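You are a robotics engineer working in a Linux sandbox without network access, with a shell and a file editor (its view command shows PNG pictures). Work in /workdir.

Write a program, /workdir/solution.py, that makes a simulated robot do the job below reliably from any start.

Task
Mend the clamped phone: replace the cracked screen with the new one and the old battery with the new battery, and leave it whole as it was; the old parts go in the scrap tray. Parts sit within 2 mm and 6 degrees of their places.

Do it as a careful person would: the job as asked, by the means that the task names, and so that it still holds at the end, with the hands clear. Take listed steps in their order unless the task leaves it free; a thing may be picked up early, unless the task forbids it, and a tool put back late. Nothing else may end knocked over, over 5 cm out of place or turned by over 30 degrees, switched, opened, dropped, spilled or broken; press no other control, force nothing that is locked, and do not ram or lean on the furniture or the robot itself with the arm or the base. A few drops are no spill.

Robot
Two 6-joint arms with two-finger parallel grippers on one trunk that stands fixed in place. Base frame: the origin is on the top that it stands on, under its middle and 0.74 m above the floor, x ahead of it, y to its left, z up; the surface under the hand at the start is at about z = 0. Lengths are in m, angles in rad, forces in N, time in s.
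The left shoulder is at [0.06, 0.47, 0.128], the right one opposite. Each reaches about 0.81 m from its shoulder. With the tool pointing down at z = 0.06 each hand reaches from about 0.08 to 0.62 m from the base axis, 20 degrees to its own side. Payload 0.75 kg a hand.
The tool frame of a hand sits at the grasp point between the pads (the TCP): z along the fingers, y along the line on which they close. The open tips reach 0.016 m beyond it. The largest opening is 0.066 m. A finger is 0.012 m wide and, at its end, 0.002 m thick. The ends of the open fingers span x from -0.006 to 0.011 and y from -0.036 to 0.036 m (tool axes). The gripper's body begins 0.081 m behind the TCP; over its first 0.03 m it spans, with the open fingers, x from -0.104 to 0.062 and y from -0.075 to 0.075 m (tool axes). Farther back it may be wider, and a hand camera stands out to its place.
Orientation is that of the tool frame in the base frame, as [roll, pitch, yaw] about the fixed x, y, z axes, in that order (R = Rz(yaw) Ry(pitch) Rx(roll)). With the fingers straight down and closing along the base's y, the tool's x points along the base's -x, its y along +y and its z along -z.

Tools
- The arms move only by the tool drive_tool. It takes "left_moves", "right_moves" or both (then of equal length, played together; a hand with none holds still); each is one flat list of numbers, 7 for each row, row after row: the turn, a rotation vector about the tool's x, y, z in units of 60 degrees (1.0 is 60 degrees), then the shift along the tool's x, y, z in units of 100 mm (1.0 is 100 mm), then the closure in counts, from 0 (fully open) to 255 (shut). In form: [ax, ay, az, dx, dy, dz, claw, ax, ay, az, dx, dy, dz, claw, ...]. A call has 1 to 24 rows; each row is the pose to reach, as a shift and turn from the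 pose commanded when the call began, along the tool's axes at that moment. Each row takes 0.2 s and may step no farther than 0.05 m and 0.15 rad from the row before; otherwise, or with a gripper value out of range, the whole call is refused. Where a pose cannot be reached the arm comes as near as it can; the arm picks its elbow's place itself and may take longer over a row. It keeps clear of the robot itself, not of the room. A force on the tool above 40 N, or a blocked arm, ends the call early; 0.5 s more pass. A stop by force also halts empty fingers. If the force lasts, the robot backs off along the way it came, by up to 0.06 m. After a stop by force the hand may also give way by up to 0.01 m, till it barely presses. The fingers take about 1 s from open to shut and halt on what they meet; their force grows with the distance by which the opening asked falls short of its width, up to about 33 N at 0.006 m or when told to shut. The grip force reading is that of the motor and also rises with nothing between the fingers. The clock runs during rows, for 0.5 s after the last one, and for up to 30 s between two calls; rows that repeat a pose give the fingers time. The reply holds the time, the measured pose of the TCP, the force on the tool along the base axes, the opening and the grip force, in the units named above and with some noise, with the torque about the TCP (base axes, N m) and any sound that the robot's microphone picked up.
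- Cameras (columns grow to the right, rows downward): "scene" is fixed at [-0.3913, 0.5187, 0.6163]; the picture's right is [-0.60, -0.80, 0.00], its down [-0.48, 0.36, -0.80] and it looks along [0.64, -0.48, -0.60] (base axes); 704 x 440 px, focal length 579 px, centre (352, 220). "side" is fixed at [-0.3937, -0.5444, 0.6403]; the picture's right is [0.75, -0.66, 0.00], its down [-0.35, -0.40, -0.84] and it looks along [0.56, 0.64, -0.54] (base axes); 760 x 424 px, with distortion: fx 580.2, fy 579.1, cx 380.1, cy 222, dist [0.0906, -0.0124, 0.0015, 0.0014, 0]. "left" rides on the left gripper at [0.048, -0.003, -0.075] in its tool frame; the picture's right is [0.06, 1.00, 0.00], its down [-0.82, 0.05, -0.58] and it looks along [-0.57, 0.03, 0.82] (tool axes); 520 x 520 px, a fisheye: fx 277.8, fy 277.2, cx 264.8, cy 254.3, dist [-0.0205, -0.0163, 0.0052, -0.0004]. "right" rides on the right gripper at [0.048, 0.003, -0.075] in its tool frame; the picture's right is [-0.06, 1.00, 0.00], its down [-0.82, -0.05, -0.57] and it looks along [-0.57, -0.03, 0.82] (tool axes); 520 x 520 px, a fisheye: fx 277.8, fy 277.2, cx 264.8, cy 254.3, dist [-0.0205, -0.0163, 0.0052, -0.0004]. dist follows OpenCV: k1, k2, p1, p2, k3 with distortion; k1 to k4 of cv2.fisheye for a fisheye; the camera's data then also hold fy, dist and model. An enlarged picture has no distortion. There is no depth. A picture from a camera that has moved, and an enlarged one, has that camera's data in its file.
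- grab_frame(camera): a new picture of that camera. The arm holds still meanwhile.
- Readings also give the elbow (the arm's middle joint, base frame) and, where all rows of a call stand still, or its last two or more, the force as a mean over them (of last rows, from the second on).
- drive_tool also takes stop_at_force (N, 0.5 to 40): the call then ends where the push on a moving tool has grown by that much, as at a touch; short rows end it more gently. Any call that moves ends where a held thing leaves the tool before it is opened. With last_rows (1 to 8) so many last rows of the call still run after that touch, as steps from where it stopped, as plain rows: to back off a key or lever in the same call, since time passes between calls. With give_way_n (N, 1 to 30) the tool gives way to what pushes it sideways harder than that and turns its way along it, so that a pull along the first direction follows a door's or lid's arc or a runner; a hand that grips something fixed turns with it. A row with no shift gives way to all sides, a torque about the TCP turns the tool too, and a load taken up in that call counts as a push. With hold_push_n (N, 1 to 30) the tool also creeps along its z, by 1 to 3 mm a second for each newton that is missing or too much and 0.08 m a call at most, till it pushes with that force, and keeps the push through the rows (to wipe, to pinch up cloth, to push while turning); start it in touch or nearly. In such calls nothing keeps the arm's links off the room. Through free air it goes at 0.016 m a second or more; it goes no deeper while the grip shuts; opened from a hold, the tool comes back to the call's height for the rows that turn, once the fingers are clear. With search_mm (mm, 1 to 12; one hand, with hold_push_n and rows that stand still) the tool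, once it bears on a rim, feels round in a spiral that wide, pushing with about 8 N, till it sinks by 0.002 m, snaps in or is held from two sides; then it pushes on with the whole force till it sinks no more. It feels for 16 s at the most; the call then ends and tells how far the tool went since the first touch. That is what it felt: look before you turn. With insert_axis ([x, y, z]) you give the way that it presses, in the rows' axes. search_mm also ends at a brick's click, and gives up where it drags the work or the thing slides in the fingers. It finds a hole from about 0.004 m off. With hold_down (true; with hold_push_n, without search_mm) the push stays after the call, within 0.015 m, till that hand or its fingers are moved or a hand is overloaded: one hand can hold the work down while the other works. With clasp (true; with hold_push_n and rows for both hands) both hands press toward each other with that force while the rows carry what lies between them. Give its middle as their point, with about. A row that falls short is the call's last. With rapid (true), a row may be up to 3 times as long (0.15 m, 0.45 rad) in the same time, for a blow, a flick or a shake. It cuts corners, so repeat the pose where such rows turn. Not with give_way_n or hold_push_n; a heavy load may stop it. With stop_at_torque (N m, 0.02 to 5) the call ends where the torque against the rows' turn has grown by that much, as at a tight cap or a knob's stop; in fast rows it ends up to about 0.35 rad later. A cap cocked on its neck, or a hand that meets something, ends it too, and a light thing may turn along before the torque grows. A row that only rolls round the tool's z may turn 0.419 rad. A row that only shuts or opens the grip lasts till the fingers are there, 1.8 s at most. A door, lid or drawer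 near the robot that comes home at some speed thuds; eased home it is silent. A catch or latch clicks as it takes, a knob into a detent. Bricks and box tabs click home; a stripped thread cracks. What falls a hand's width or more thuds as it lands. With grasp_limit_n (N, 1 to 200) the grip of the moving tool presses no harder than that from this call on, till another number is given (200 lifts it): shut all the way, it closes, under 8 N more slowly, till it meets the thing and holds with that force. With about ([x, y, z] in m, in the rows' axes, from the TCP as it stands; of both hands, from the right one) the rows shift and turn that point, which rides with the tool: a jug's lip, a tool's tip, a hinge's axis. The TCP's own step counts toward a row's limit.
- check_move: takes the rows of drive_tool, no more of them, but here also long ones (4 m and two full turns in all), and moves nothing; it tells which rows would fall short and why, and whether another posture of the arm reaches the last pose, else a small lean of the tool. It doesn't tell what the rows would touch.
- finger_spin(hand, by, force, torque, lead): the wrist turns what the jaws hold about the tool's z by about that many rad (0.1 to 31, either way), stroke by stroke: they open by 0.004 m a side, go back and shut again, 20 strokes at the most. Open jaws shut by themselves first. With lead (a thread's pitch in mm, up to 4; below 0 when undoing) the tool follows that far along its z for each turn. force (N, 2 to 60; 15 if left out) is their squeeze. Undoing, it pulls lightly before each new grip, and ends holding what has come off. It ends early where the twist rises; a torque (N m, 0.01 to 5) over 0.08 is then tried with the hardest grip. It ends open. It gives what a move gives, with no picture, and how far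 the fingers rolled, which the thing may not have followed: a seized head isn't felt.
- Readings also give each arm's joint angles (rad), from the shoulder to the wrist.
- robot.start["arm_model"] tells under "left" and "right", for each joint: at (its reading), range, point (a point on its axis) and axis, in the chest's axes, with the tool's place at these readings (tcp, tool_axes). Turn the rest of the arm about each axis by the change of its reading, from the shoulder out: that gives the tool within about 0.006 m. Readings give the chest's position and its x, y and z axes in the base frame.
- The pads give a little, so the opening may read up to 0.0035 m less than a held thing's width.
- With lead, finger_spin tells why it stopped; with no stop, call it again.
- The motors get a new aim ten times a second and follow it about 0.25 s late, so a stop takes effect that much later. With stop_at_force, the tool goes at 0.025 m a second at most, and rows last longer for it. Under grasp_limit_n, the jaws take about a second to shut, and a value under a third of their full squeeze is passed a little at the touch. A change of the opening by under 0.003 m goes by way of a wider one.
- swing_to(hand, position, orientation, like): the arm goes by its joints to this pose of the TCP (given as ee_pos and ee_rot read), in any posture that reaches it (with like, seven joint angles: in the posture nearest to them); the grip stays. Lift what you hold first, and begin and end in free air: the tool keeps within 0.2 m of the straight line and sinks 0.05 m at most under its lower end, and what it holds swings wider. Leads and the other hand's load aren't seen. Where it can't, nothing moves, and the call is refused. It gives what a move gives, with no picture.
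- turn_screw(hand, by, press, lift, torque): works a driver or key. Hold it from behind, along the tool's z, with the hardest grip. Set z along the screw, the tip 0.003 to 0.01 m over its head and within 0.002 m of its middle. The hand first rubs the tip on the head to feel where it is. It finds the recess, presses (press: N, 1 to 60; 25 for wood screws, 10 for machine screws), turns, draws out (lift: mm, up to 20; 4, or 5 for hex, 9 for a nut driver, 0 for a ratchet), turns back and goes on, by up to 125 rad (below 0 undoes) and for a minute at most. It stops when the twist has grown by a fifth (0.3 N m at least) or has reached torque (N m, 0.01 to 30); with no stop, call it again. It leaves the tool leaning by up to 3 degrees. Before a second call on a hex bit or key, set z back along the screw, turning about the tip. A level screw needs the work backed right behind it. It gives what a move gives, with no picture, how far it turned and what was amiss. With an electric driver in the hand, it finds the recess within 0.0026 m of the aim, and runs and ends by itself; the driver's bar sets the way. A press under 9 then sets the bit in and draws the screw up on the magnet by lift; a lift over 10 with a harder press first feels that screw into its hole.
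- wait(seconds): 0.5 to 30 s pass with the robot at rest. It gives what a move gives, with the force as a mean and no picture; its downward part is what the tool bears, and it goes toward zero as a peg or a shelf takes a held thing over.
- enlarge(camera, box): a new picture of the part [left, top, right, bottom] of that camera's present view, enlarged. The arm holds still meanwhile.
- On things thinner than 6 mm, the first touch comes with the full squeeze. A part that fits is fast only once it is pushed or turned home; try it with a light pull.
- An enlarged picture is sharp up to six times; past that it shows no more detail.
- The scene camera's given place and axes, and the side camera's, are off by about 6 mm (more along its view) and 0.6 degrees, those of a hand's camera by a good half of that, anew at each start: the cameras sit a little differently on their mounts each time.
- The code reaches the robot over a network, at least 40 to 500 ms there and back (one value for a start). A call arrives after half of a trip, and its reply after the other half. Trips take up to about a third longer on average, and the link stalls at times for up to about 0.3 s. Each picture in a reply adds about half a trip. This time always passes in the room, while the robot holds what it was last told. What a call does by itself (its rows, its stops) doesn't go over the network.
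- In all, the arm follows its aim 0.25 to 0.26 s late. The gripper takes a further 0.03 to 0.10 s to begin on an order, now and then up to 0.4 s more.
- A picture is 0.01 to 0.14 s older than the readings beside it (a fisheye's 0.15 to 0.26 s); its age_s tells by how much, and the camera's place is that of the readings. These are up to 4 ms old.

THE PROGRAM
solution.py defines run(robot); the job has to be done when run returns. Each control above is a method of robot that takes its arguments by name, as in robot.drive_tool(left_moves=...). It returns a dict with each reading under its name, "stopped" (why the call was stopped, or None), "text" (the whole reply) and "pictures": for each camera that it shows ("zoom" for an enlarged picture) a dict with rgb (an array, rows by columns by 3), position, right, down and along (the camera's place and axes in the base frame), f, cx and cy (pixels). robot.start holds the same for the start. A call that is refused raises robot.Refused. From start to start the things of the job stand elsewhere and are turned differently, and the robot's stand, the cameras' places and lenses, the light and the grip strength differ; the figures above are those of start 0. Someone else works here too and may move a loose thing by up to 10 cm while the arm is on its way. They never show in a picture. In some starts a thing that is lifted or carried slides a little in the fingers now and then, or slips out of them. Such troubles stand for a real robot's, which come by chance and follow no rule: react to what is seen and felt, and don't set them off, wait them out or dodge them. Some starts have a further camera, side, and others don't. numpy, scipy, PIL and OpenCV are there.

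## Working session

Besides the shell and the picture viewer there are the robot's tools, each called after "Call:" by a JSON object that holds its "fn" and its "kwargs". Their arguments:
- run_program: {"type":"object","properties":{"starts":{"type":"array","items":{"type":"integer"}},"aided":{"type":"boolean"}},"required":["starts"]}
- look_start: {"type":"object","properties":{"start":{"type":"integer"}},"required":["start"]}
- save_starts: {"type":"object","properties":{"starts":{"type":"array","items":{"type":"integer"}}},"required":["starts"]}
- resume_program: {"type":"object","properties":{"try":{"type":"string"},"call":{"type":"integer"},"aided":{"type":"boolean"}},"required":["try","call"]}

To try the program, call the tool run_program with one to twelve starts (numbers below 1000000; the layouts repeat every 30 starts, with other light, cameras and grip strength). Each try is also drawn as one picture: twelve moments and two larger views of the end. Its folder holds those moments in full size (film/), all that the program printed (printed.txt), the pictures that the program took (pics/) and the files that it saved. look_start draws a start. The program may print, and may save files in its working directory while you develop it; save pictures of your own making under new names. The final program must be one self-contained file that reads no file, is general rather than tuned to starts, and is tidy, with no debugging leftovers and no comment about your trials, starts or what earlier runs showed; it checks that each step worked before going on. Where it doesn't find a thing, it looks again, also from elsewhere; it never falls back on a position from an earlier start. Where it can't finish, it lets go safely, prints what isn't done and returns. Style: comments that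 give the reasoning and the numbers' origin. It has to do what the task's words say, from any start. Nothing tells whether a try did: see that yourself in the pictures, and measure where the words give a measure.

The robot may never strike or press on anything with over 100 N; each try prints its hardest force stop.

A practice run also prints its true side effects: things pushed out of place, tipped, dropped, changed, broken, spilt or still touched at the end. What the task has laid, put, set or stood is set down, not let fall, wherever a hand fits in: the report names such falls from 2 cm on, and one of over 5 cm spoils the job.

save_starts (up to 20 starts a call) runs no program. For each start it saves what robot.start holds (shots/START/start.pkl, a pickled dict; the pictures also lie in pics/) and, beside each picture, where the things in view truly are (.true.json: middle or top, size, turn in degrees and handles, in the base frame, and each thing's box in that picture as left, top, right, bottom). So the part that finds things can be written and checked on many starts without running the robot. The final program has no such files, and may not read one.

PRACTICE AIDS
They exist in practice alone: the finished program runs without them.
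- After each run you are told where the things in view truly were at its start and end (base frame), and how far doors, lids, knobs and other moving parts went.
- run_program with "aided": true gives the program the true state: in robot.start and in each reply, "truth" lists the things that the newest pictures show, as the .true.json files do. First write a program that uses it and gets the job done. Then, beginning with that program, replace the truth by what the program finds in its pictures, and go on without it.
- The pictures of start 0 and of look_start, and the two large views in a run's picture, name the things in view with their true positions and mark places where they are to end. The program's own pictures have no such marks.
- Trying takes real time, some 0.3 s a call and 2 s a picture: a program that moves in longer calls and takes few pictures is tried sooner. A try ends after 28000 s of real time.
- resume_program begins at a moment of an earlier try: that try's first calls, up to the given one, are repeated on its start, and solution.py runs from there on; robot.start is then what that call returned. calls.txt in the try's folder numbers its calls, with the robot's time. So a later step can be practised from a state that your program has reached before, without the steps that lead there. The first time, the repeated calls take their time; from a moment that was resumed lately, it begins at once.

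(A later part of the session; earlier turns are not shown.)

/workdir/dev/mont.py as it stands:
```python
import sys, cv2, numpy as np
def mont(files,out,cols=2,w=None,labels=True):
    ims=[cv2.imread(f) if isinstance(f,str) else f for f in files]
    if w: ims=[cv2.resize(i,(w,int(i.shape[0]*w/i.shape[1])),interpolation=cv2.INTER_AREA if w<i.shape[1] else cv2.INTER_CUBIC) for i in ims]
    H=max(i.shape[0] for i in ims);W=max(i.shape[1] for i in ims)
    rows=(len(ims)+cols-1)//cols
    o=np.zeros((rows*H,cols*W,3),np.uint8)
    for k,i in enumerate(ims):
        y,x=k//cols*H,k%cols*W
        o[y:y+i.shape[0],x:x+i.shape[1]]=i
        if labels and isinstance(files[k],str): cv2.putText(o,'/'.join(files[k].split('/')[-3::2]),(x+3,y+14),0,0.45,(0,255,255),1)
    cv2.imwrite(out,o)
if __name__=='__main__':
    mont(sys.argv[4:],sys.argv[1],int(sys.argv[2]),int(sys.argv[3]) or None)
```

```bash
cd /workdir && ls -la . src dev runs && cat src/1_geometry.py src/2_shapes.py
```

```text
.:
total 56
drwxr-xr-x  8 agent agent  4096 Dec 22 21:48 .
drwxr-xr-x 22 root  root   4096 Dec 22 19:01 ..
drwxr-xr-x  2 agent agent  4096 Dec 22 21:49 dev
drwxr-xr-x  2 agent agent  4096 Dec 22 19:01 pics
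drwxr-xr-x 19 agent agent  4096 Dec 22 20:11 runs
drwxr-xr-x 36 agent agent  4096 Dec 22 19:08 shots
-rw-r--r--  1 agent agent 20261 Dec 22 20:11 solution.py
drwxr-xr-x  2 agent agent  4096 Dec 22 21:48 src
drwxr-xr-x  3 agent agent  4096 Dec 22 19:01 start0

dev:
total 667744
drwxr-xr-x 2 agent agent      4096 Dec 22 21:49 .
drwxr-xr-x 8 agent agent      4096 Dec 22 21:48 ..
-rw-r--r-- 1 agent agent     74751 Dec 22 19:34 a1.pkl
-rw-r--r-- 1 agent agent      1534 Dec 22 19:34 a1.py
-rw-r--r-- 1 agent agent       841 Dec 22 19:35 a2.py
-rw-r--r-- 1 agent agent      1027 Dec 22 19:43 a3.py
-rw-r--r-- 1 agent agent      1055 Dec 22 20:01 a4.py
-rw-r--r-- 1 agent agent      1703 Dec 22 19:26 c1.py
-rw-r--r-- 1 agent agent      1275 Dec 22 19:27 c2.py
-rw-r--r-- 1 agent agent      3209 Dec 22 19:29 c3.py
-rw-r--r-- 1 agent agent      1041 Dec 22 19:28 c4.py
-rw-r--r-- 1 agent agent      1677 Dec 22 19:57 c5.py
-rw-r--r-- 1 agent agent      1579 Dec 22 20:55 c6.py
-rw-r--r-- 1 agent agent      4181 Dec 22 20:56 c7.py
-rw-r--r-- 1 agent agent      1066 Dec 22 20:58 c8.py
-rw-r--r-- 1 agent agent      1425 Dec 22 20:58 c9.py
-rw-r--r-- 1 agent agent      3456 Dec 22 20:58 dv.py
-rw-r--r-- 1 agent agent       745 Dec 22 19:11 e1.py
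-rw-r--r-- 1 agent agent      1444 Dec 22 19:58 e10.py
-rw-r--r-- 1 agent agent       577 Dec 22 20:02 e11.py
-rw-r--r-- 1 agent agent      1658 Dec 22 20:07 e12.py
-rw-r--r-- 1 agent agent      2283 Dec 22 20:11 e13.py
-rw-r--r-- 1 agent agent      1147 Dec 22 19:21 e2.py
-rw-r--r-- 1 agent agent      1140 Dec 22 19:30 e3.py
-rw-r--r-- 1 agent agent      1207 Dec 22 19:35 e4.py
-rw-r--r-- 1 agent agent      1585 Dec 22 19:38 e5.py
-rw-r--r-- 1 agent agent       809 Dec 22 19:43 e6.py
-rw-r--r-- 1 agent agent      5255 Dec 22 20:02 e7.py
-rw-r--r-- 1 agent agent      1138 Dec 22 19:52 e8.py
-rw-r--r-- 1 agent agent      1104 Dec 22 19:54 e9.py
-rw-r--r-- 1 agent agent      1977 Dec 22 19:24 kin.py
-rw-r--r-- 1 agent agent      1035 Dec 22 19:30 kin_in.py
-rw-r--r-- 1 agent agent      1135 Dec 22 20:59 l1.py
-rw-r--r-- 1 agent agent      3963 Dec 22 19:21 lib0.py
-rw-r--r-- 1 agent agent   2082076 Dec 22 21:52 m1.png
-rw-r--r-- 1 agent agent    891274 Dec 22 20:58 m2.png
-rw-r--r-- 1 agent agent    950648 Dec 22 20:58 m3.png
-rw-r--r-- 1 agent agent       789 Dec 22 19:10 mont.py
-rw-r--r-- 1 agent agent    265055 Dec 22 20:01 p.png
-rw-r--r-- 1 agent agent      1438 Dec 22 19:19 plot.py
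-rw-r--r-- 1 agent agent      1273 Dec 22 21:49 t1.py
-rw-r--r-- 1 agent agent      1323 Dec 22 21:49 v.py
-rw-r--r-- 1 agent agent 129808579 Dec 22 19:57 v12.pkl
-rw-r--r-- 1 agent agent  64904395 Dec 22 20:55 v16.pkl
-rw-r--r-- 1 agent agent 484596111 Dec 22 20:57 vall.pkl
-rw-r--r-- 1 agent agent      7785 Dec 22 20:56 vis0.py

runs:
total 76
drwxr-xr-x 19 agent agent 4096 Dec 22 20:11 .
drwxr-xr-x  8 agent agent 4096 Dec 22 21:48 ..
drwxr-xr-x  3 agent agent 4096 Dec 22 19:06 002_start1
drwxr-xr-x  4 agent agent 4096 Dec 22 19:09 004_start0
drwxr-xr-x  4 agent agent 4096 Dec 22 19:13 005_start0
drwxr-xr-x  4 agent agent 4096 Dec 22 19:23 006_start0
drwxr-xr-x  4 agent agent 4096 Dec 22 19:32 007_start0
drwxr-xr-x  4 agent agent 4096 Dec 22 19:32 007_start2
drwxr-xr-x  4 agent agent 4096 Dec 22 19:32 007_start3
drwxr-xr-x  4 agent agent 4096 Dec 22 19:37 008_start0
drwxr-xr-x  4 agent agent 4096 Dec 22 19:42 009_start0
drwxr-xr-x  4 agent agent 4096 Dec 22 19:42 009_start3
drwxr-xr-x  4 agent agent 4096 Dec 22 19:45 010_start0
drwxr-xr-x  4 agent agent 4096 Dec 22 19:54 011_start0
drwxr-xr-x  4 agent agent 4096 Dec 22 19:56 012_start0
drwxr-xr-x  4 agent agent 4096 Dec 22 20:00 013_start0
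drwxr-xr-x  4 agent agent 4096 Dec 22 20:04 014_start0
drwxr-xr-x  4 agent agent 4096 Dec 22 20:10 015_start0
drwxr-xr-x  4 agent agent 4096 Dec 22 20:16 016_start0

src:
total 40
drwxr-xr-x 2 agent agent  4096 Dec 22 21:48 .
drwxr-xr-x 8 agent agent  4096 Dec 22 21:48 ..
-rw-r--r-- 1 agent agent  2578 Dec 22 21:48 1_geometry.py
-rw-r--r-- 1 agent agent  8767 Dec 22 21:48 2_shapes.py
-rw-r--r-- 1 agent agent 12456 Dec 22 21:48 3_vision.py
"""Mend the clamped phone.

The cracked screen goes to the scrap tray, the coil plate and the connector bracket are parked on the
empty parts board, the old battery goes to the tray, and then the new battery, the bracket, the coil
and the new screen go in, in the leaflet's order; the last three are pressed till they click.

The arms' readings are off by millimetres and degrees, but they are true over short moves. So each
hand steers by its own camera: it sees the fingers, the part and the clamp in the same picture, and
only the last small step is made on the readings.

Lengths are in mm and angles in rad, except where they go to or come from the robot.
Poses are 4 x 4 matrices.
"""
import cv2
import numpy as np
from scipy.spatial.transform import Rotation

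UP = np.array([0.0, 0.0, 1.0])


class Trouble(Exception):
    """A step did not work; the text says what was seen or felt."""


# ---------------------------------------------------------------------------------------- geometry

def turn(vector):
    return Rotation.from_rotvec(vector).as_matrix()


def turn_vector(rotation):
    return Rotation.from_matrix(rotation).as_rotvec()


def pose_of(place=(0, 0, 0), rotation=np.eye(3)):
    pose = np.eye(4)
    pose[:3, :3], pose[:3, 3] = rotation, place
    return pose


def inverse(pose):
    return pose_of(-pose[:3, :3].T @ pose[:3, 3], pose[:3, :3].T)


def carry(pose, points):
    """Points given in the pose's frame, in the frame that the pose itself is given in."""
    return np.asarray(points, float) @ pose[:3, :3].T + pose[:3, 3]


def nudged(pose, change):
    """The pose after a shift (first three) and a turn (last three) in its own axes."""
    return pose @ pose_of(change[:3], turn(change[3:]))


def raised(pose, height):
    return pose_of(height * UP) @ pose


def at_height(pose, height):
    return raised(pose, height - pose[2, 3])


def offset(pose, reference):
    """Shift and turn from the reference to the pose, in the reference's axes."""
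    between = inverse(reference) @ pose
    return np.r_[between[:3, 3], turn_vector(between[:3, :3])]


def heading(pose):
    return np.arctan2(pose[1, 0], pose[0, 0])


def tilt(pose):
    return np.arccos(min(1.0, abs(pose[2, 2])))


def level(pose):
    return pose_of(pose[:3, 3], turn(heading(pose) * UP))


def pointing_down(yaw):
    """The tool's axes with the fingers straight down and the camera's side toward this yaw."""
    return turn(yaw * UP) @ np.diag([1.0, -1.0, -1.0])


def unit(vectors):
    return vectors / (np.linalg.norm(vectors, axis=-1, keepdims=True) + 1e-12)


# ------------------------------------------------------------------------------------------ shapes
# A thing is known by its edges. An edge's tone is the way the colour (red, green, blue) changes from
# the shape to its surround; only the sign is relied on, since light and colour cast differ.

DARK = np.array([1, 1, 1]) / 3
LIGHT = -DARK
ORANGE = np.array([-0.7, 0, 0.7])
BLUE = -ORANGE
GREEN = np.array([0.5, -1, 0.5])
RED = np.array([-0.7, 0.7, 0])
SHINY = np.zeros(3)  # bare metal is darker or lighter than its surround by what it mirrors


class Slab:
    """An upright box with rounded corners; without a tone it only hides what is behind it.

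    sides names the edges that show well: x and y the low ones, X and Y the high ones. With solid,
    a wall that faces the camera has the top's colour, so the edge that is seen is its foot.
    A telling slab sets its thing apart from others of the same outline.
    """

    def __init__(self, x, y, z, tone=None, corner=0.0, sides="xXyY", gap=2.5, solid=False,
                 bevel=0.0, telling=False):
        self.low, self.high = np.transpose([x, y, z]).astype(float)
        self.tone, self.solid, self.bevel, self.telling = tone, solid, bevel, telling
        points, normals = [], []
        margin = max(corner, 0.8)
        for side in sides:
            axis, end = "xy".index(side.lower()), int(side.isupper())
            first, last = (y, x)[axis][0] + margin, (y, x)[axis][1] - margin
            if last - first > 0.2:
                for along in np.linspace(first, last, max(4, round((last - first) / gap))):
                    points.append((x[end], along) if axis == 0 else (along, y[end]))
                    normals.append(np.eye(2)[axis] * (2 * end - 1))
        if corner > 1:
            count = 4 * max(2, round(corner * np.pi / 2 / gap))
            for angle in (np.arange(count) + 0.5) * 2 * np.pi / count:
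                out = np.array([np.cos(angle), np.sin(angle)])
                points.append(np.where(out > 0, self.high[:2] - corner, self.low[:2] + corner) + corner * out)
                normals.append(out)
        self.points = np.c_[points, np.full(len(points), self.high[2])]
        self.normals = np.c_[normals, np.zeros(len(points))]

    def outline(self, eye):
        """Points on the outline as seen from the eye, and the outline's direction at each."""
        points = self.points - self.bevel * (self.normals + UP)
        if self.solid:
            facing = np.sum((eye - points) * self.normals, axis=1) > 0
            points[facing, 2] = self.low[2] + self.bevel
        along = np.cross(UP, self.normals)
        return points + self.bevel * unit(np.cross(along, eye - points)), along

    def hides(self, eye, points):
        """Which points have this box, grown by the blur of its edges, between them and the eye."""
        if self.high[2] == self.low[2]:
            return np.zeros(len(points), bool)
        rays = points - eye + 1e-9
        grown = np.array([0.6, 0.6, 0])
        one, other = (self.low - grown - eye) / rays, (self.high + grown - eye) / rays
        enter, leave = np.minimum(one, other).max(axis=1), np.maximum(one, other).min(axis=1)
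        return (enter < leave) & (enter < 1 - 0.7 / np.linalg.norm(rays, axis=1))


class Stroke:
    """A straight edge; as the camera sees it, its shape lies to the left of the way it runs."""

    telling = False

    def __init__(self, start, end, shares):
        self.tone = DARK
        self.points = start + shares[:, None] * (end - start)
        self.along = np.tile(unit(end - start), (len(shares), 1))

    def outline(self, eye):
        return self.points, self.along

    def hides(self, eye, points):
        return np.zeros(len(points), bool)


def disk(x, radius, tone, gap):
    return Slab((x - radius, x + radius), (-radius, radius), (0, 0), tone, radius, gap=gap, telling=True)


class Thing:
    """A rigid thing: its shapes, half of its width and length, and where it is believed to be.

    top is the usual height of its frame above the bench when it lies about.
    """

    def __init__(self, name, shapes, half, top, symmetric=False):
        self.name, self.shapes, self.half, self.top, self.symmetric = name, shapes, np.array(half), top, symmetric
        self.pose = None

    def corners(self, margin=0.0):
        return np.array([(x, y, 0) for x in (-1, 1) for y in (-1, 1)]) * np.r_[self.half + margin, 0]


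class Part(Thing):
    """A flat part, gripped across its width. Its frame is at the middle of its top.

    seat is that frame's place in the clamp's frame, and bite how far the fingertips reach down its
    sides: about 1 mm short of its underside, so that the part lands before they do.
    """

    def __init__(self, name, shapes, half, thickness, bite, seat, symmetric=False):
        super().__init__(name, shapes, half, thickness + 4, symmetric)
        self.thickness, self.bite, self.seat = thickness, bite, pose_of(seat)


# The things' measures were taken from enlarged pictures, fitted over many views to about 0.1 mm.
# In every frame x runs across the phone, y toward its circuit board and z up.

def clamp_shapes():
    """The clamp and the phone's body; the frame is on the bench under the phone's middle."""
    return [
        Slab((-39.9, 39.9), (-98, 98), (0, 6), DARK, gap=4, solid=True, bevel=1),  # foot plate
        Slab((-19.85, 19.85), (67.2, 78.8), (6, 22.7), ORANGE, 0.5, "xXY", 1.5, True, 0.6, True),  # jaws
        Slab((-19.85, 19.85), (-78.8, -67.2), (6, 22.7), ORANGE, 0.5, "xXy", 1.5, True, 0.6, True),
        Slab((-8, 8), (-100, -80), (6, 23)),  # the clamp's knob
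        Slab((-30, 30), (-66, 66), (6, 21)),  # the body and its rim
        Slab((28.5, 30), (-66, 66), (21, 25)), Slab((-30, -28.5), (-66, 66), (21, 25)),
        Slab((-30, 30), (64.5, 66), (21, 26)), Slab((-30, 30), (-66, -64.5), (21, 26)),
    ]


def inside_shapes():
    """What is fixed inside the phone."""
    return [
        Slab((23.05, 26.4), (-49, 27), (21.1, 21.1), ORANGE, sides="xX", gap=3),  # flat cable
        Slab((-26.4, 26.4), (28, 64), (21.1, 22.7), DARK, sides="y", solid=True),  # circuit board
        Slab((-23.8, -8.1), (47.1, 60.8), (22.7, 24.2), LIGHT, gap=1.5),  # its shield
        Slab((-26.5, 26.5), (-64, -50.8), (21.1, 23.6), DARK, sides="Y", solid=True),  # speaker box
        Slab((-4.3, 4.3), (-64, -55.2), (24.8, 24.8), LIGHT, sides="xXY", gap=1),  # charging port
    ]


def screen(name, extra=()):
    glass = Slab((-29.8, 29.8), (-66, 66), (-5.5, 0), DARK, 6.7, gap=3, solid=True, bevel=0.3)
    return Part(name, [glass, *extra], (29.8, 66), 5.2, 3.7, (0, 0, 29.2), symmetric=not extra)


def battery(name, tone):
    cell = Slab((-17, 17), (-36, 36), (-4.2, 0), tone, 2.3, gap=2, bevel=0.2)
    tab = Slab((-4.45, 4.45), (36, 48.9), (-0.8, -0.3), ORANGE, sides="xXY", gap=1.2, telling=True)
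    return Part(name, [cell, tab], (17, 36), 4.2, 3.1, (0, -11, 25.3))


def coil():
    plate = Slab((-21.3, 21.3), (-27, 27), (-4, 0), DARK, 0.8, gap=2)
    winding = [disk(0, 17.85, ORANGE, 2.5), disk(0, 6.45, BLUE, 2)]
    return Part("coil plate", [plate, *winding], (21.3, 27), 4, 3.0, (0, -11, 26.9), symmetric=True)


def bracket():
    plate = Slab((-14.8, 14.8), (-6.85, 6.85), (-4, 0), SHINY, gap=1.5)
    holes = [disk(x, 1.25, DARK, 0.6) for x in (-11, 11)]
    return Part("bracket", [plate, *holes], (14.8, 6.85), 4, 2.9, (0, 35, 26.7), symmetric=True)


def tray():
    """The frame is at the middle of the rim."""
    return Thing("scrap tray", [Slab((-75, 75), (-90, 90), (-20, 0), RED, 12, gap=5)], (75, 90), 24, True)


def board():
    """The frame is at the middle of the top."""
    top = Slab((-50, 50), (-125, 125), (-5, 0), LIGHT, 6, gap=5)
    return Thing("parts board", [top], (50, 125), 5, True)


# The tip frame has the tool's axes and lies midway between the ends of the fingertips.
TCP_TO_TIP = pose_of((4.3, 0, 16))
FULL_OPENING = 66.0
# A finger's outline as the hand's camera sees it, in the tip frame with y from the pad's face:
# the near root, the two corners of the tip and the far root.
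FINGER = np.array([(12.91, 20.66, -42), (5.18, -0.07, 0.04), (-5.1, -0.26, -0.43), (-21.59, 4.44, -45)])


def finger_corners(opening, side):
    return (FINGER + (0, opening / 2, 0)) * (1, side, 1)


def fingers(opening):
    strokes = []
    for side in (1, -1):
        corners = finger_corners(opening, side)
        for k, (first, last, count) in enumerate(((0, 0.93, 14), (0.2, 0.8, 8), (0.04, 1, 16))):
            shares = np.linspace(first, last, count)
            start, end = corners[k], corners[k + 1]
            strokes.append(Stroke(start, end, shares) if side > 0 else Stroke(end, start, 1 - shares))
    return Thing("fingers", strokes, (0, 0), 0)
```

```bash
cd /workdir && cat src/3_vision.py && cat dev/v.py && cat dev/t1.py
```

```text
# ------------------------------------------------------------------------------------------ vision

def camera_pose(picture):
    """The camera's pose as the arm's readings give it."""
    axes = np.transpose([picture["right"], picture["down"], picture["along"]])
    return pose_of(1000 * np.array(picture["position"]), Rotation.from_matrix(axes).as_matrix())


class View:
    """A picture from a hand's camera, whole (a fisheye) or enlarged, and that camera's pose."""

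    def __init__(self, picture, pose):
        self.pose = pose
        self.fisheye = picture["dist"] if picture.get("model") == "fisheye" else None
        self.focal = np.array([picture["f"], picture.get("fy", picture["f"])])
        # The given centre counts from a pixel's corner; these shifts make both kinds of picture agree.
        self.centre = np.array([picture["cx"], picture["cy"]]) - (0.3 if self.fisheye is None else 0.65)
        rgb = picture["rgb"].astype(np.float32) / 255
        self.soft = cv2.GaussianBlur(rgb, (0, 0), 0.8)
        self.light = rgb ** 2.2
        self.clear = np.zeros(rgb.shape[:2], np.uint8)
        self.clear[4:-4, 4:-4] = 1
        if self.fisheye is not None:
            rows, columns = np.indices(self.clear.shape)
            self.clear[np.hypot(columns - self.centre[0], rows - self.centre[1]) > 282] = 0  # the lens's rim

    def project(self, points):
        local = carry(inverse(self.pose), points)
        if self.fisheye is None:
            return local[..., :2] / np.maximum(local[..., 2:], 1.0) * self.focal + self.centre
        angle = np.arctan2(np.linalg.norm(local[..., :2], axis=-1), local[..., 2])
        radius = angle * np.polyval([*self.fisheye[::-1], 1], angle ** 2)
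        return unit(local[..., :2]) * radius[..., None] * self.focal + self.centre

    def shows(self, pixels):
        rows, columns = self.clear.shape
        pixels = np.clip(pixels, 0, (columns - 1, rows - 1)).astype(int)
        return self.clear[pixels[..., 1], pixels[..., 0]] > 0

    def blank_fingers(self, tip, opening):
        """Rule out the fingers and all of the gripper beyond them."""
        covered = np.zeros_like(self.clear)
        for side in (1, -1):
            near, first, second, far = finger_corners(opening, side)
            ring = [first, second, far + 0.6 * (far - second), far + (10, 40 * side, -30),
                    near + 0.7 * (near - first), first]
            edge = np.concatenate([np.linspace(a, b, 12) for a, b in zip(ring, ring[1:])])
            cv2.fillPoly(covered, [np.clip(self.project(carry(tip, edge)), -3000, 3000).astype(np.int32)], 1)
        rim = 2 * int(self.focal[0] / 70) + 1  # 4 fisheye pixels
        self.clear[cv2.dilate(covered, np.ones((rim, rim), np.uint8)) > 0] = 0

    def plan(self, pose, half, cell):
        """The pose's xy plane as seen from straight above (rows along y), and where it is in sight."""
        x, y = (np.arange(-round(h / cell), round(h / cell) + 1) * cell for h in half)
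        pixels = self.project(carry(pose, np.stack(np.meshgrid(x, y, [0.0]), axis=-1)[:, :, 0]))
        return sample(self.soft, pixels), self.shows(pixels)


def sample(image, pixels):
    flat = pixels.astype(np.float32).reshape(len(pixels), -1, 2)
    values = cv2.remap(image, flat, None, cv2.INTER_LINEAR, borderMode=cv2.BORDER_REPLICATE)
    return values.reshape(*pixels.shape[:-1], -1)


def toned(steps, tones):
    """How well colour steps agree with the edges' tones."""
    return np.where(tones.any(axis=-1), np.sum(steps * tones, axis=-1), np.linalg.norm(steps, axis=-1) / 1.7)


class Edges:
    """The points of a thing's edges that a view should show, if the thing is at the given pose."""

    def __init__(self, view, thing, pose, covers):
        self.view = view
        eye = carry(inverse(pose), view.pose[:3, 3])
        found = []
        for number, shape in enumerate(thing.shapes):
            if shape.tone is None:
                continue
            points, along = shape.outline(eye)
            seen = view.shows(view.project(carry(pose, points)))
            for other in thing.shapes:
                if other is not shape:
                    seen &= ~other.hides(eye, points)
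            for cover in covers:
                into = inverse(cover.pose) @ pose
                seen &= ~cover.shapes[0].hides(carry(into, eye), carry(into, points))
            count = seen.sum()
            found.append((points[seen], along[seen], np.tile(shape.tone, (count, 1)), np.full(count, number)))
        self.points, along, self.tones, self.owners = map(np.concatenate, zip(*found))
        self.pixels = view.project(carry(pose, self.points))
        self.along = unit(view.project(carry(pose, self.points + 0.1 * along)) - self.pixels)
        self.across = self.along[:, ::-1] * (-1, 1)
        self.found, self.strength = self.pixels, np.zeros(len(self.points))

    def seek(self, reach):
        """Find the picture's own edge within reach pixels across each point."""
        if not len(self.points):
            return self
        steps = np.arange(-reach - 3, reach + 3.1, 0.5)
        strips = (self.pixels[:, None, None] + steps[:, None, None] * self.across[:, None, None]
                  + np.array([-2, 0, 2])[:, None] * self.along[:, None, None])
        colour = sample(self.view.soft, strips).mean(axis=2)
        change, steps = colour[:, 4:] - colour[:, :-4], steps[2:-2]
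        fit = toned(change, self.tones[:, None])
        peak = (fit >= np.roll(fit, 1, axis=1)) & (fit > np.roll(fit, -1, axis=1)) & (abs(steps) <= reach)
        best = np.argmax(peak * np.sqrt(np.maximum(fit, 0)) * np.exp(-0.5 * (steps / reach) ** 2), axis=1)
        chosen = np.arange(len(best)), best
        # Grain makes steps of about 0.008; one of 0.04 is surely an edge.
        self.strength = peak[chosen] * np.clip((fit[chosen] - 0.008) / 0.03, 0, 1)
        # The lens blurs light, not grey values, so the edge is the centroid of the slope in linear light.
        light = sample(self.view.light, strips).mean(axis=2)
        slope = np.maximum(np.sum((light[:, 3:-1] - light[:, 1:-3]) * change[chosen][:, None], axis=2), 0)
        place = steps[best]
        for _ in range(3):
            weight = slope ** 2 * np.exp(-0.5 * ((steps - place[:, None]) / 1.3) ** 2)
            place = (weight @ steps + 1e-15 * place) / (weight.sum(axis=1) + 1e-15)
        self.found = self.pixels + place[:, None] * self.across
        return self

    def misses(self, pose):
        return np.sum((self.view.project(carry(pose, self.points)) - self.found) * self.across, axis=1)


def fit(views, thing, pose, expected, spread, reaches, covers=()):
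    """Refine the pose till the thing's edges lie on those of the pictures.

    spread (mm, rad) says how far it is likely to be from the expected pose; that settles what the
    pictures leave open. Edges that disagree with the rest lose their weight.
    """
    stiffness = np.repeat(spread, 3) ** -2.0
    probes = np.diag([0.01] * 3 + [1e-4] * 3)
    for reach in reaches:
        edges = [Edges(view, thing, pose, covers).seek(reach) for view in views]
        strength = np.concatenate([e.strength for e in edges])
        for round_ in range(1, 5):
            misses, *moved = (np.concatenate([e.misses(p) for e in edges])
                              for p in [pose] + [nudged(pose, probe) for probe in probes])
            slopes = (np.transpose(moved) - misses[:, None]) / probes.diagonal()
            weight = strength / (1 + (misses / max(0.5, reach / 2 / round_)) ** 2) ** 2
            pose = nudged(pose, -np.linalg.solve(slopes.T @ (slopes * weight[:, None]) + np.diag(stiffness),
                                                 slopes.T @ (weight * misses) + stiffness * offset(pose, expected)))
    return pose


def agreement(views, thing, pose, covers=()):
    """The share of the thing's edges that the pictures bear out; no more than that of a telling shape."""
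    edges = [Edges(view, thing, pose, covers).seek(2) for view in views]
    good = np.concatenate([(abs(e.misses(pose)) < 1.2) & (e.strength > 0.2) for e in edges])
    owners = np.concatenate([e.owners for e in edges])
    if len(good) < 25:
        return 0.0
    shares = [good[owners == k].mean() + 0.2 for k, shape in enumerate(thing.shapes)
              if shape.telling and np.sum(owners == k) >= 8]
    return min([good.mean()] + shares)


def slide(view, thing, pose, span, covers=()):
    """Shift the pose in its own plane, by up to span, to where the edges agree best."""
    edges = Edges(view, thing, pose, covers)
    if len(edges.points) < 10:
        return pose
    soft = cv2.GaussianBlur(view.soft, (0, 0), 1.6)
    steps = np.linspace(-span, span, 25)
    shifts = np.stack(np.meshgrid(steps, steps, [0.0]), axis=-1).reshape(-1, 3)
    pixels = view.project(carry(pose, edges.points + shifts[:, None]))
    change = sample(soft, pixels + 1.5 * edges.across) - sample(soft, pixels - 1.5 * edges.across)
    score = np.mean(np.tanh(toned(change, edges.tones) / 0.06) * view.shows(pixels), axis=1)
    return pose @ pose_of(shifts[np.argmax(score)])


def follow(views, thing, expected, spread, covers=()):
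    """The thing's pose near the expected one, and its agreement. The first view is the fisheye's.

    A fit can lock on to a neighbouring edge, so it starts both as expected and from the best shift.
    """
    results = []
    for pose in (expected, slide(views[0], thing, expected, 3 * spread[0], covers)):
        pose = fit(views[:1], thing, pose, expected, spread, (7, 5, 3, 2), covers)
        if len(views) > 1:
            pose = fit(views, thing, pose, expected, spread, (6, 4, 3, 2), covers)
        results.append((pose, agreement(views, thing, pose, covers)))
    return max(results, key=lambda result: result[1])


def outline_scores(view, thing, place, radius):
    """Try the thing's top outline, lying level, at every spot and yaw within radius of the place.

    Gives each spot's best score and yaw, and the distance between spots.
    """
    cell = np.clip(max(thing.half) / 25, 0.7, 3.0)
    shapes = [shape for shape in thing.shapes if shape.tone is not None and abs(shape.high[2]) < 25]
    extent = max(np.linalg.norm(shape.points[:, :2], axis=1).max() for shape in shapes)
    inner, border = round(radius / cell), int(extent / cell) + 1
    plan, seen = view.plan(pose_of(place), [(inner + border) * cell] * 2, cell)
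    plan = cv2.GaussianBlur(plan, (0, 0), 1.1)
    by_x, by_y = cv2.Sobel(plan, -1, 1, 0, scale=0.35), cv2.Sobel(plan, -1, 0, 1, scale=0.35)
    seen = cv2.erode(seen.astype(np.uint8), np.ones((3, 3), np.uint8))
    directions = np.arange(24) * np.pi / 12
    votes = [[np.tanh(toned(by_x * np.cos(a) + by_y * np.sin(a), shape.tone) / 0.05).astype(np.float32) * seen
              for a in directions] for shape in shapes]
    size = 2 * inner + 1
    best, best_yaw = np.full((size, size), -np.inf), np.zeros((size, size))
    for yaw in np.arange(0, np.pi if thing.symmetric else 2 * np.pi, 1.5 * cell / extent):
        score = np.zeros((size, size), np.float32)
        for shape, maps in zip(shapes, votes):
            stride = max(1, len(shape.points) // 30)
            points = np.round(shape.points[::stride] @ turn(yaw * UP).T / cell).astype(int) + border
            facing = np.arctan2(shape.normals[::stride, 1], shape.normals[::stride, 0]) + yaw
            for (x, y, _), k in zip(points, np.round(facing * 12 / np.pi).astype(int) % 24):
                score += maps[k][y:y + size, x:x + size] / len(points)
        best_yaw[score > best] = yaw
        best = np.maximum(best, score)
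    return best, best_yaw, cell


def search(view, thing, place, radius):
    """The thing's likeliest pose within radius of the place (x, y) in this view, and its agreement."""
    place = np.array([place[0], place[1], thing.top])
    scores, yaws, cell = outline_scores(view, thing, place, radius)
    results = []
    for _ in range(4):
        row, column = np.unravel_index(np.argmax(scores), scores.shape)
        spot = (np.array([column, row]) - len(scores) // 2) * cell
        guess = pose_of(place + np.r_[spot, 0], turn(yaws[row, column] * UP))
        pose = fit([view], thing, guess, guess, (8.0, 0.06), (7, 5, 4, 3, 2))
        results.append((pose, agreement([view], thing, pose)))
        scores[max(0, row - 6):row + 7, max(0, column - 6):column + 7] = -np.inf
    return max(results, key=lambda result: result[1])
import sys,glob,json,pickle,time; sys.path.insert(0,'/workdir/dev')
from mont import mont
from plot import panel,save
for f in sorted(glob.glob('/workdir/src/*.py')): exec(compile(open(f).read(),f,'exec'))
np.set_printoptions(precision=2,suppress=True,linewidth=170)
def load(f):
    f=f.replace('.png','').replace('.json','')
    p=json.load(open(f+'.json')); p['rgb']=cv2.imread(f+'.png')[:,:,::-1].copy(); p['file']=f
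    for k in ('position','right','down','along','dist'):
        if k in p: p[k]=np.array(p[k],float)
    return p
def draw(view,items,scale=1,gamma=0.7):
    im=cv2.resize((255*(view.light[:,:,::-1])**(gamma/2.2)*np.where(view.clear,1,.75)[...,None]).astype(np.uint8),None,fx=scale,fy=scale,interpolation=cv2.INTER_CUBIC)
    for thing,pose,*cov in items:
        e=Edges(view,thing,pose,cov[0] if cov else ()).seek(2)
        for a,m,w in zip(e.pixels,e.misses(pose),e.strength):
            cv2.circle(im,tuple(int(round(v*16)) for v in (a+.5)*scale-.5),14,(0,255,0) if abs(m)<1.2 and w>.2 else (0,0,255),-1,cv2.LINE_AA,4)
    return im
def truth(s):
    seen={}
    for f in glob.glob('/workdir/shots/%d/pics/*.true.json'%(s%30)):
        for t in json.load(open(f))['things']:
            if 'centre' in t: seen[t['name']+('' if t['name']!='parts board' else str(t['size'][0]))]=t
    return seen
from v import *
ims=[]
for s in range(0,34):
    st=pickle.load(open('shots/%d/start.pkl'%s,'rb')); tr=truth(s); out='%2d'%s
    for side in ('right','left'):
        p=st['pictures'][side]; C=camera_pose(p); v=View(p,C)
        tip=pose_of(1000*np.array(st[side+'_ee_pos']),Rotation.from_euler('xyz',st[side+'_ee_rot']).as_matrix())@TCP_TO_TIP
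        f=fingers(66); t=slide(v,f,tip,9); t=fit([v],f,t,t,(4,.005),(12,8,6,4,3,2)); out+=' | %s %.2f'%(offset(t,tip)[:3].round(1),agreement([v],f,t))
        v.blank_fingers(t,66); items=[]
        todo=[(Thing('clamp',clamp_shapes(),(40,98),0,True),'cracked screen'),(tray(),'scrap tray'),(board(),'parts board0.25')] if side=='right' else [(battery('b',BLUE),'new battery'),(screen('s',[Slab((-8,8),(53,62),(0,0),GREEN,gap=1.5,telling=True)]),'new screen')]
        for th,name in todo:
            if name not in tr: continue
            t0=time.time(); pose,q=search(v,th,(250,-80) if side=='right' else (250,200),230); c=1000*np.array(tr[name]['centre'])
            out+=' %s %.2f d%3.0f'%(name[:5] if name[0]!='n' else name[4:7],q,np.linalg.norm(pose[:2,3]-c[:2])); items.append((th,pose))
        if s in(0,5,14): ims.append(draw(v,items))
    print(out,'%.1f'%(time.time()-t0))
mont(ims[::2]+ims[1::2],'dev/m1.png',3)
```

```bash
cd /workdir && cat dev/kin_in.py && cat dev/e7.py && wc solution.py
```

```text
J6=[0,1,3,4,5,6]
class Kin:
    def __init__(s,m,chest=np.array([0,0,0.128])):
        s.at=np.array(m['at'])[J6]; s.pt=np.array(m['point'])[J6]+chest; s.ax=np.array(m['axis'],float)[J6]
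        s.ax/=np.linalg.norm(s.ax,axis=1)[:,None]
        s.T0=T(Rot.from_matrix(np.array(m['tool_axes']).T).as_matrix(),np.array(m['tcp'])+chest)
    def fk(s,q):
        M=np.eye(4); A=[];P=[]
        for a,p,d in zip(s.ax,s.pt,q-s.at):
            A.append(M[:3,:3]@a); P.append(M[:3,:3]@p+M[:3,3])
            R=ex(a*d); M=M@T(R,p-R@p)
        M=M@s.T0; A=np.array(A);P=np.array(P)
        return M,np.vstack([np.cross(A,M[:3,3]-P).T,A.T])
    def ik(s,M,q):
        q=np.array(q,float)
        for _ in range(30):
            F,J=s.fk(q); e=np.r_[M[:3,3]-F[:3,3],rv(M[:3,:3]@F[:3,:3].T)]
            d=np.linalg.solve(J,e); q+=d*min(1,0.3/np.abs(d).max()) if np.abs(d).max()>0 else 0
            if np.abs(d).max()<1e-9: break
        return q
def rpose(r,side): return T(Rot.from_euler('xyz',r[side+'_ee_rot']).as_matrix(),r[side+'_ee_pos'])
def holder_model(screen=True):
    m=[Block((-40,40),(-98,98),(0,6),1,DARK,1,gap=4),
      Block((-20,20),(67.2,79.2),(6,23),0.5,ORANGE,0.6,sides='xXY',gap=1.5),
      Block((-20,20),(-79.2,-67.2),(6,23),0.5,ORANGE,0.6,sides='xXy',gap=1.5),
      Block((-29,29),(-65,65),(6,24),0),Block((-8,8),(-100,-80),(6,23),0)]
    if screen: m+=[Block((-29.8,29.8),(-66,66),(29,29.2),6.5,DARK,0,top=True,gap=3)]
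    return m
FP=dict(a=(9.48,-.07,16.04),b=(-.8,-.26,15.57),c=(-17.29,4.44,-29),d=(17.21,20.66,-26))
def finger_model(o=66):
    m=[]
    for sg in (1,-1):
        A,B,C,D=[(x,sg*(o/2+y),z) for x,y,z in FP.values()]
        for u,v,n,tr in ((D,A,14,(0.0,0.93)),(A,B,8,(0.2,0.8)),(B,C,16,(0.04,1))):
            m.append(Line(u,v,DARK,n,tr) if sg>0 else Line(v,u,DARK,n,(1-tr[1],1-tr[0])))
    return m
def rpose(r,side): return T(Rot.from_euler('xyz',r[side+'_ee_rot']).as_matrix(),r[side+'_ee_pos'])
class Hand(Arm):
    def __init__(s,robot,side):
        Arm.__init__(s,robot,side); st=robot.start
        p=dict(st['pictures'][side]); s.N=inv(campose(p))@rpose(st,side); m=finger_model()
        M,sc=coarse(p,m,s.N,0.008,0.0005,blur=2)
        s.cal=fit([p],m,M,sig=(0.004,0.005),reaches=(12,8,6,4,3,2))[0]
        s.dR=np.eye(3); s.dp=np.zeros(3); s.K=Kin(st['arm_model'][side])
    def mask(s,p):
        o=s.last[s.side+'_opening']*1e3; m=np.zeros(p['rgb'].shape[:2],np.uint8)
        for sg in (1,-1):
            A,B,C,D=[np.array((x,sg*(o/2+y),z)) for x,y,z in FP.values()]
            ring=[A,B,C,C+(C-B)*0.6,C+(10,sg*40,-30),D+(D-A)*0.7,D,A]
            X=np.concatenate([np.linspace(a,b,12) for a,b in zip(ring,ring[1:])])*MM
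            X=app(s.cal,X); X[:,2]=np.maximum(X[:,2],0.002)
            cv2.fillPoly(m,[np.clip(project(p,X),-3000,3000).astype(np.int32)],1)
        k=int(4*p['f']/278)
        p['mask']=cv2.dilate(m,np.ones((2*k+1,2*k+1),np.uint8)); return p
    def grab(s):
        r=s.r.grab_frame(camera=s.side); s.note(r,'grab') if s.side+'_ee_pos' in r else None
        return s.mask(dict(r['pictures'][s.side]))
    def zoom(s,p,X,pad=6):
        return s.mask(dict(zoom_on(s.r,s.side,p,X,pad,C=s.cam(p))))
    def cam(s,p):
        C=campose(p); return T(s.dR@C[:3,:3],C[:3,3]+s.dp)
    def locate(s,H,screen=True,first=False):
        p=s.grab(); m=holder_model(screen); M=inv(s.cam(p))@H
        if first:
            M,sc=coarse(p,m,M,0.03,0.002,yaws=np.radians([-6,-3,0,3,6]),blur=3)
            M,info=fit([p],m,M,sig=(0.01,0.05),reaches=(14,10,8,6,4,3,2,2))
        else: M,info=fit([p],m,M,sig=(0.004,0.02),reaches=(10,8,6,4,3,2,2))
        C=H@inv(M); R=campose(p); s.dR=C[:3,:3]@R[:3,:3].T; s.dp=C[:3,3]-R[:3,3]
        s.true=C@s.cal; s.pic=p
        print(' locate good %.2f n %d rms %.2f'%(info['good'],info['n'],info['rms']),'dp',(s.dp*1e3).round(1),'dR',np.degrees(rv(s.dR)).round(2),'tool',((s.true[:3,3]-H[:3,3])*1e3).round(1))
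        return s.true
    def toward(s,G,gain=1):
        return T(ex(gain*rv(G[:3,:3]@s.true[:3,:3].T))@s.cmd[:3,:3],s.cmd[:3,3]+gain*(G[:3,3]-s.true[:3,3]))
    def err(s,G): return np.r_[(s.true[:3,3]-G[:3,3])*1e3,np.degrees(rv(s.true[:3,:3]@G[:3,:3].T))].round(2)
def thing(truth,name): return [t for t in (truth['things'] if isinstance(truth,dict) else truth) if t['name']==name][0]
class Hand2(Hand):
    def __init__(s,robot,side):
        Hand.__init__(s,robot,side); s.bias=np.zeros((3,6))
    def q(s): return s.K.ik(s.pose(),np.array(s.last[s.side+'_joint angles'])[J6])
    def band(s,q):
        r=abs(s.K.fk(q)[1][2,1])
        return np.array([0,-52*r+4.3,-9,0.7,-0.9,0.4])*1e-3, np.array([4.7,33*r-2.7,8.3,2.4,2.4,4.6])*1e-3
    def now(s):
        P=s.pose(); C=P@inv(s.N); return T(s.dR@C[:3,:3],C[:3,3]+s.dp)@s.cal
    def read_goal(s,G):
        C=G@inv(s.cal); return T(s.dR.T@C[:3,:3],C[:3,3]-s.dp)@s.N
    def step(s,G,learn=True):
        q=s.q(); qg=s.K.ik(s.read_goal(G),q); sag,f=s.band(qg); d=qg-q; j=np.arange(6)
        sd=np.where(np.abs(d)>np.array([.5,.5,.7,1.5,1.5,3])*1e-3,np.sign(d),0).astype(int)
        c=np.where(sd!=0,qg+sag+sd*f+s.bias[sd,j],q+sag)
        s.swing(s.K.fk(c)[0]); s.wait(0.5)
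        if learn and np.abs(d).max()<0.1: s.bias[sd,j]+=np.where(sd!=0,0.25*np.clip(qg-s.q(),-.004,.004),0)
    def off(s,G):
        P=s.now(); tip=np.array([4.3,0,16])*MM
        return np.r_[(app(P,tip)-app(G,tip))*1e3,np.degrees(rv(P[:3,:3]@G[:3,:3].T))]
    def settle(s,G,tol=(0.5,0.5,0.5),n=8):
        for i in range(n):
            s.step(G); e=s.off(G)
            if (np.abs(e[:3])<tol).all() and np.abs(e[3:]).max()<0.6: break
        print(' settle',i+1,e.round(2))
    def tip(s,x,y,z,H,yaw=-90):
        R=down(np.radians(yaw)); return T(R,app(H,np.array([x,y,z])*MM)-R@np.array([4.3,0,16])*MM)
    def grip(s,mm,**kw):
        s.rows([s.cmd]*2,claw=int(round(255*(1-mm/66))),**kw)
def resume(robot,start,side='right',claw=0,dp=(-10.8,3.5,6.3),dR=(1.85,-1.15,-3.65)):
    st=pickle.load(open('/workdir/shots/%d/start.pkl'%start,'rb')); now=robot.start; robot.start=st
    A=Hand2(robot,side); A.last=now; A.claw=claw; A.dp=np.array(dp)*MM; A.dR=ex(np.radians(dR)); A.cmd=A.pose(); robot.start=now
    return A
def heard(A): return [l for l in A.last['text'].splitlines() if not l.startswith(('left','right','chest','time_s'))]
  341  1028 20261 solution.py
```

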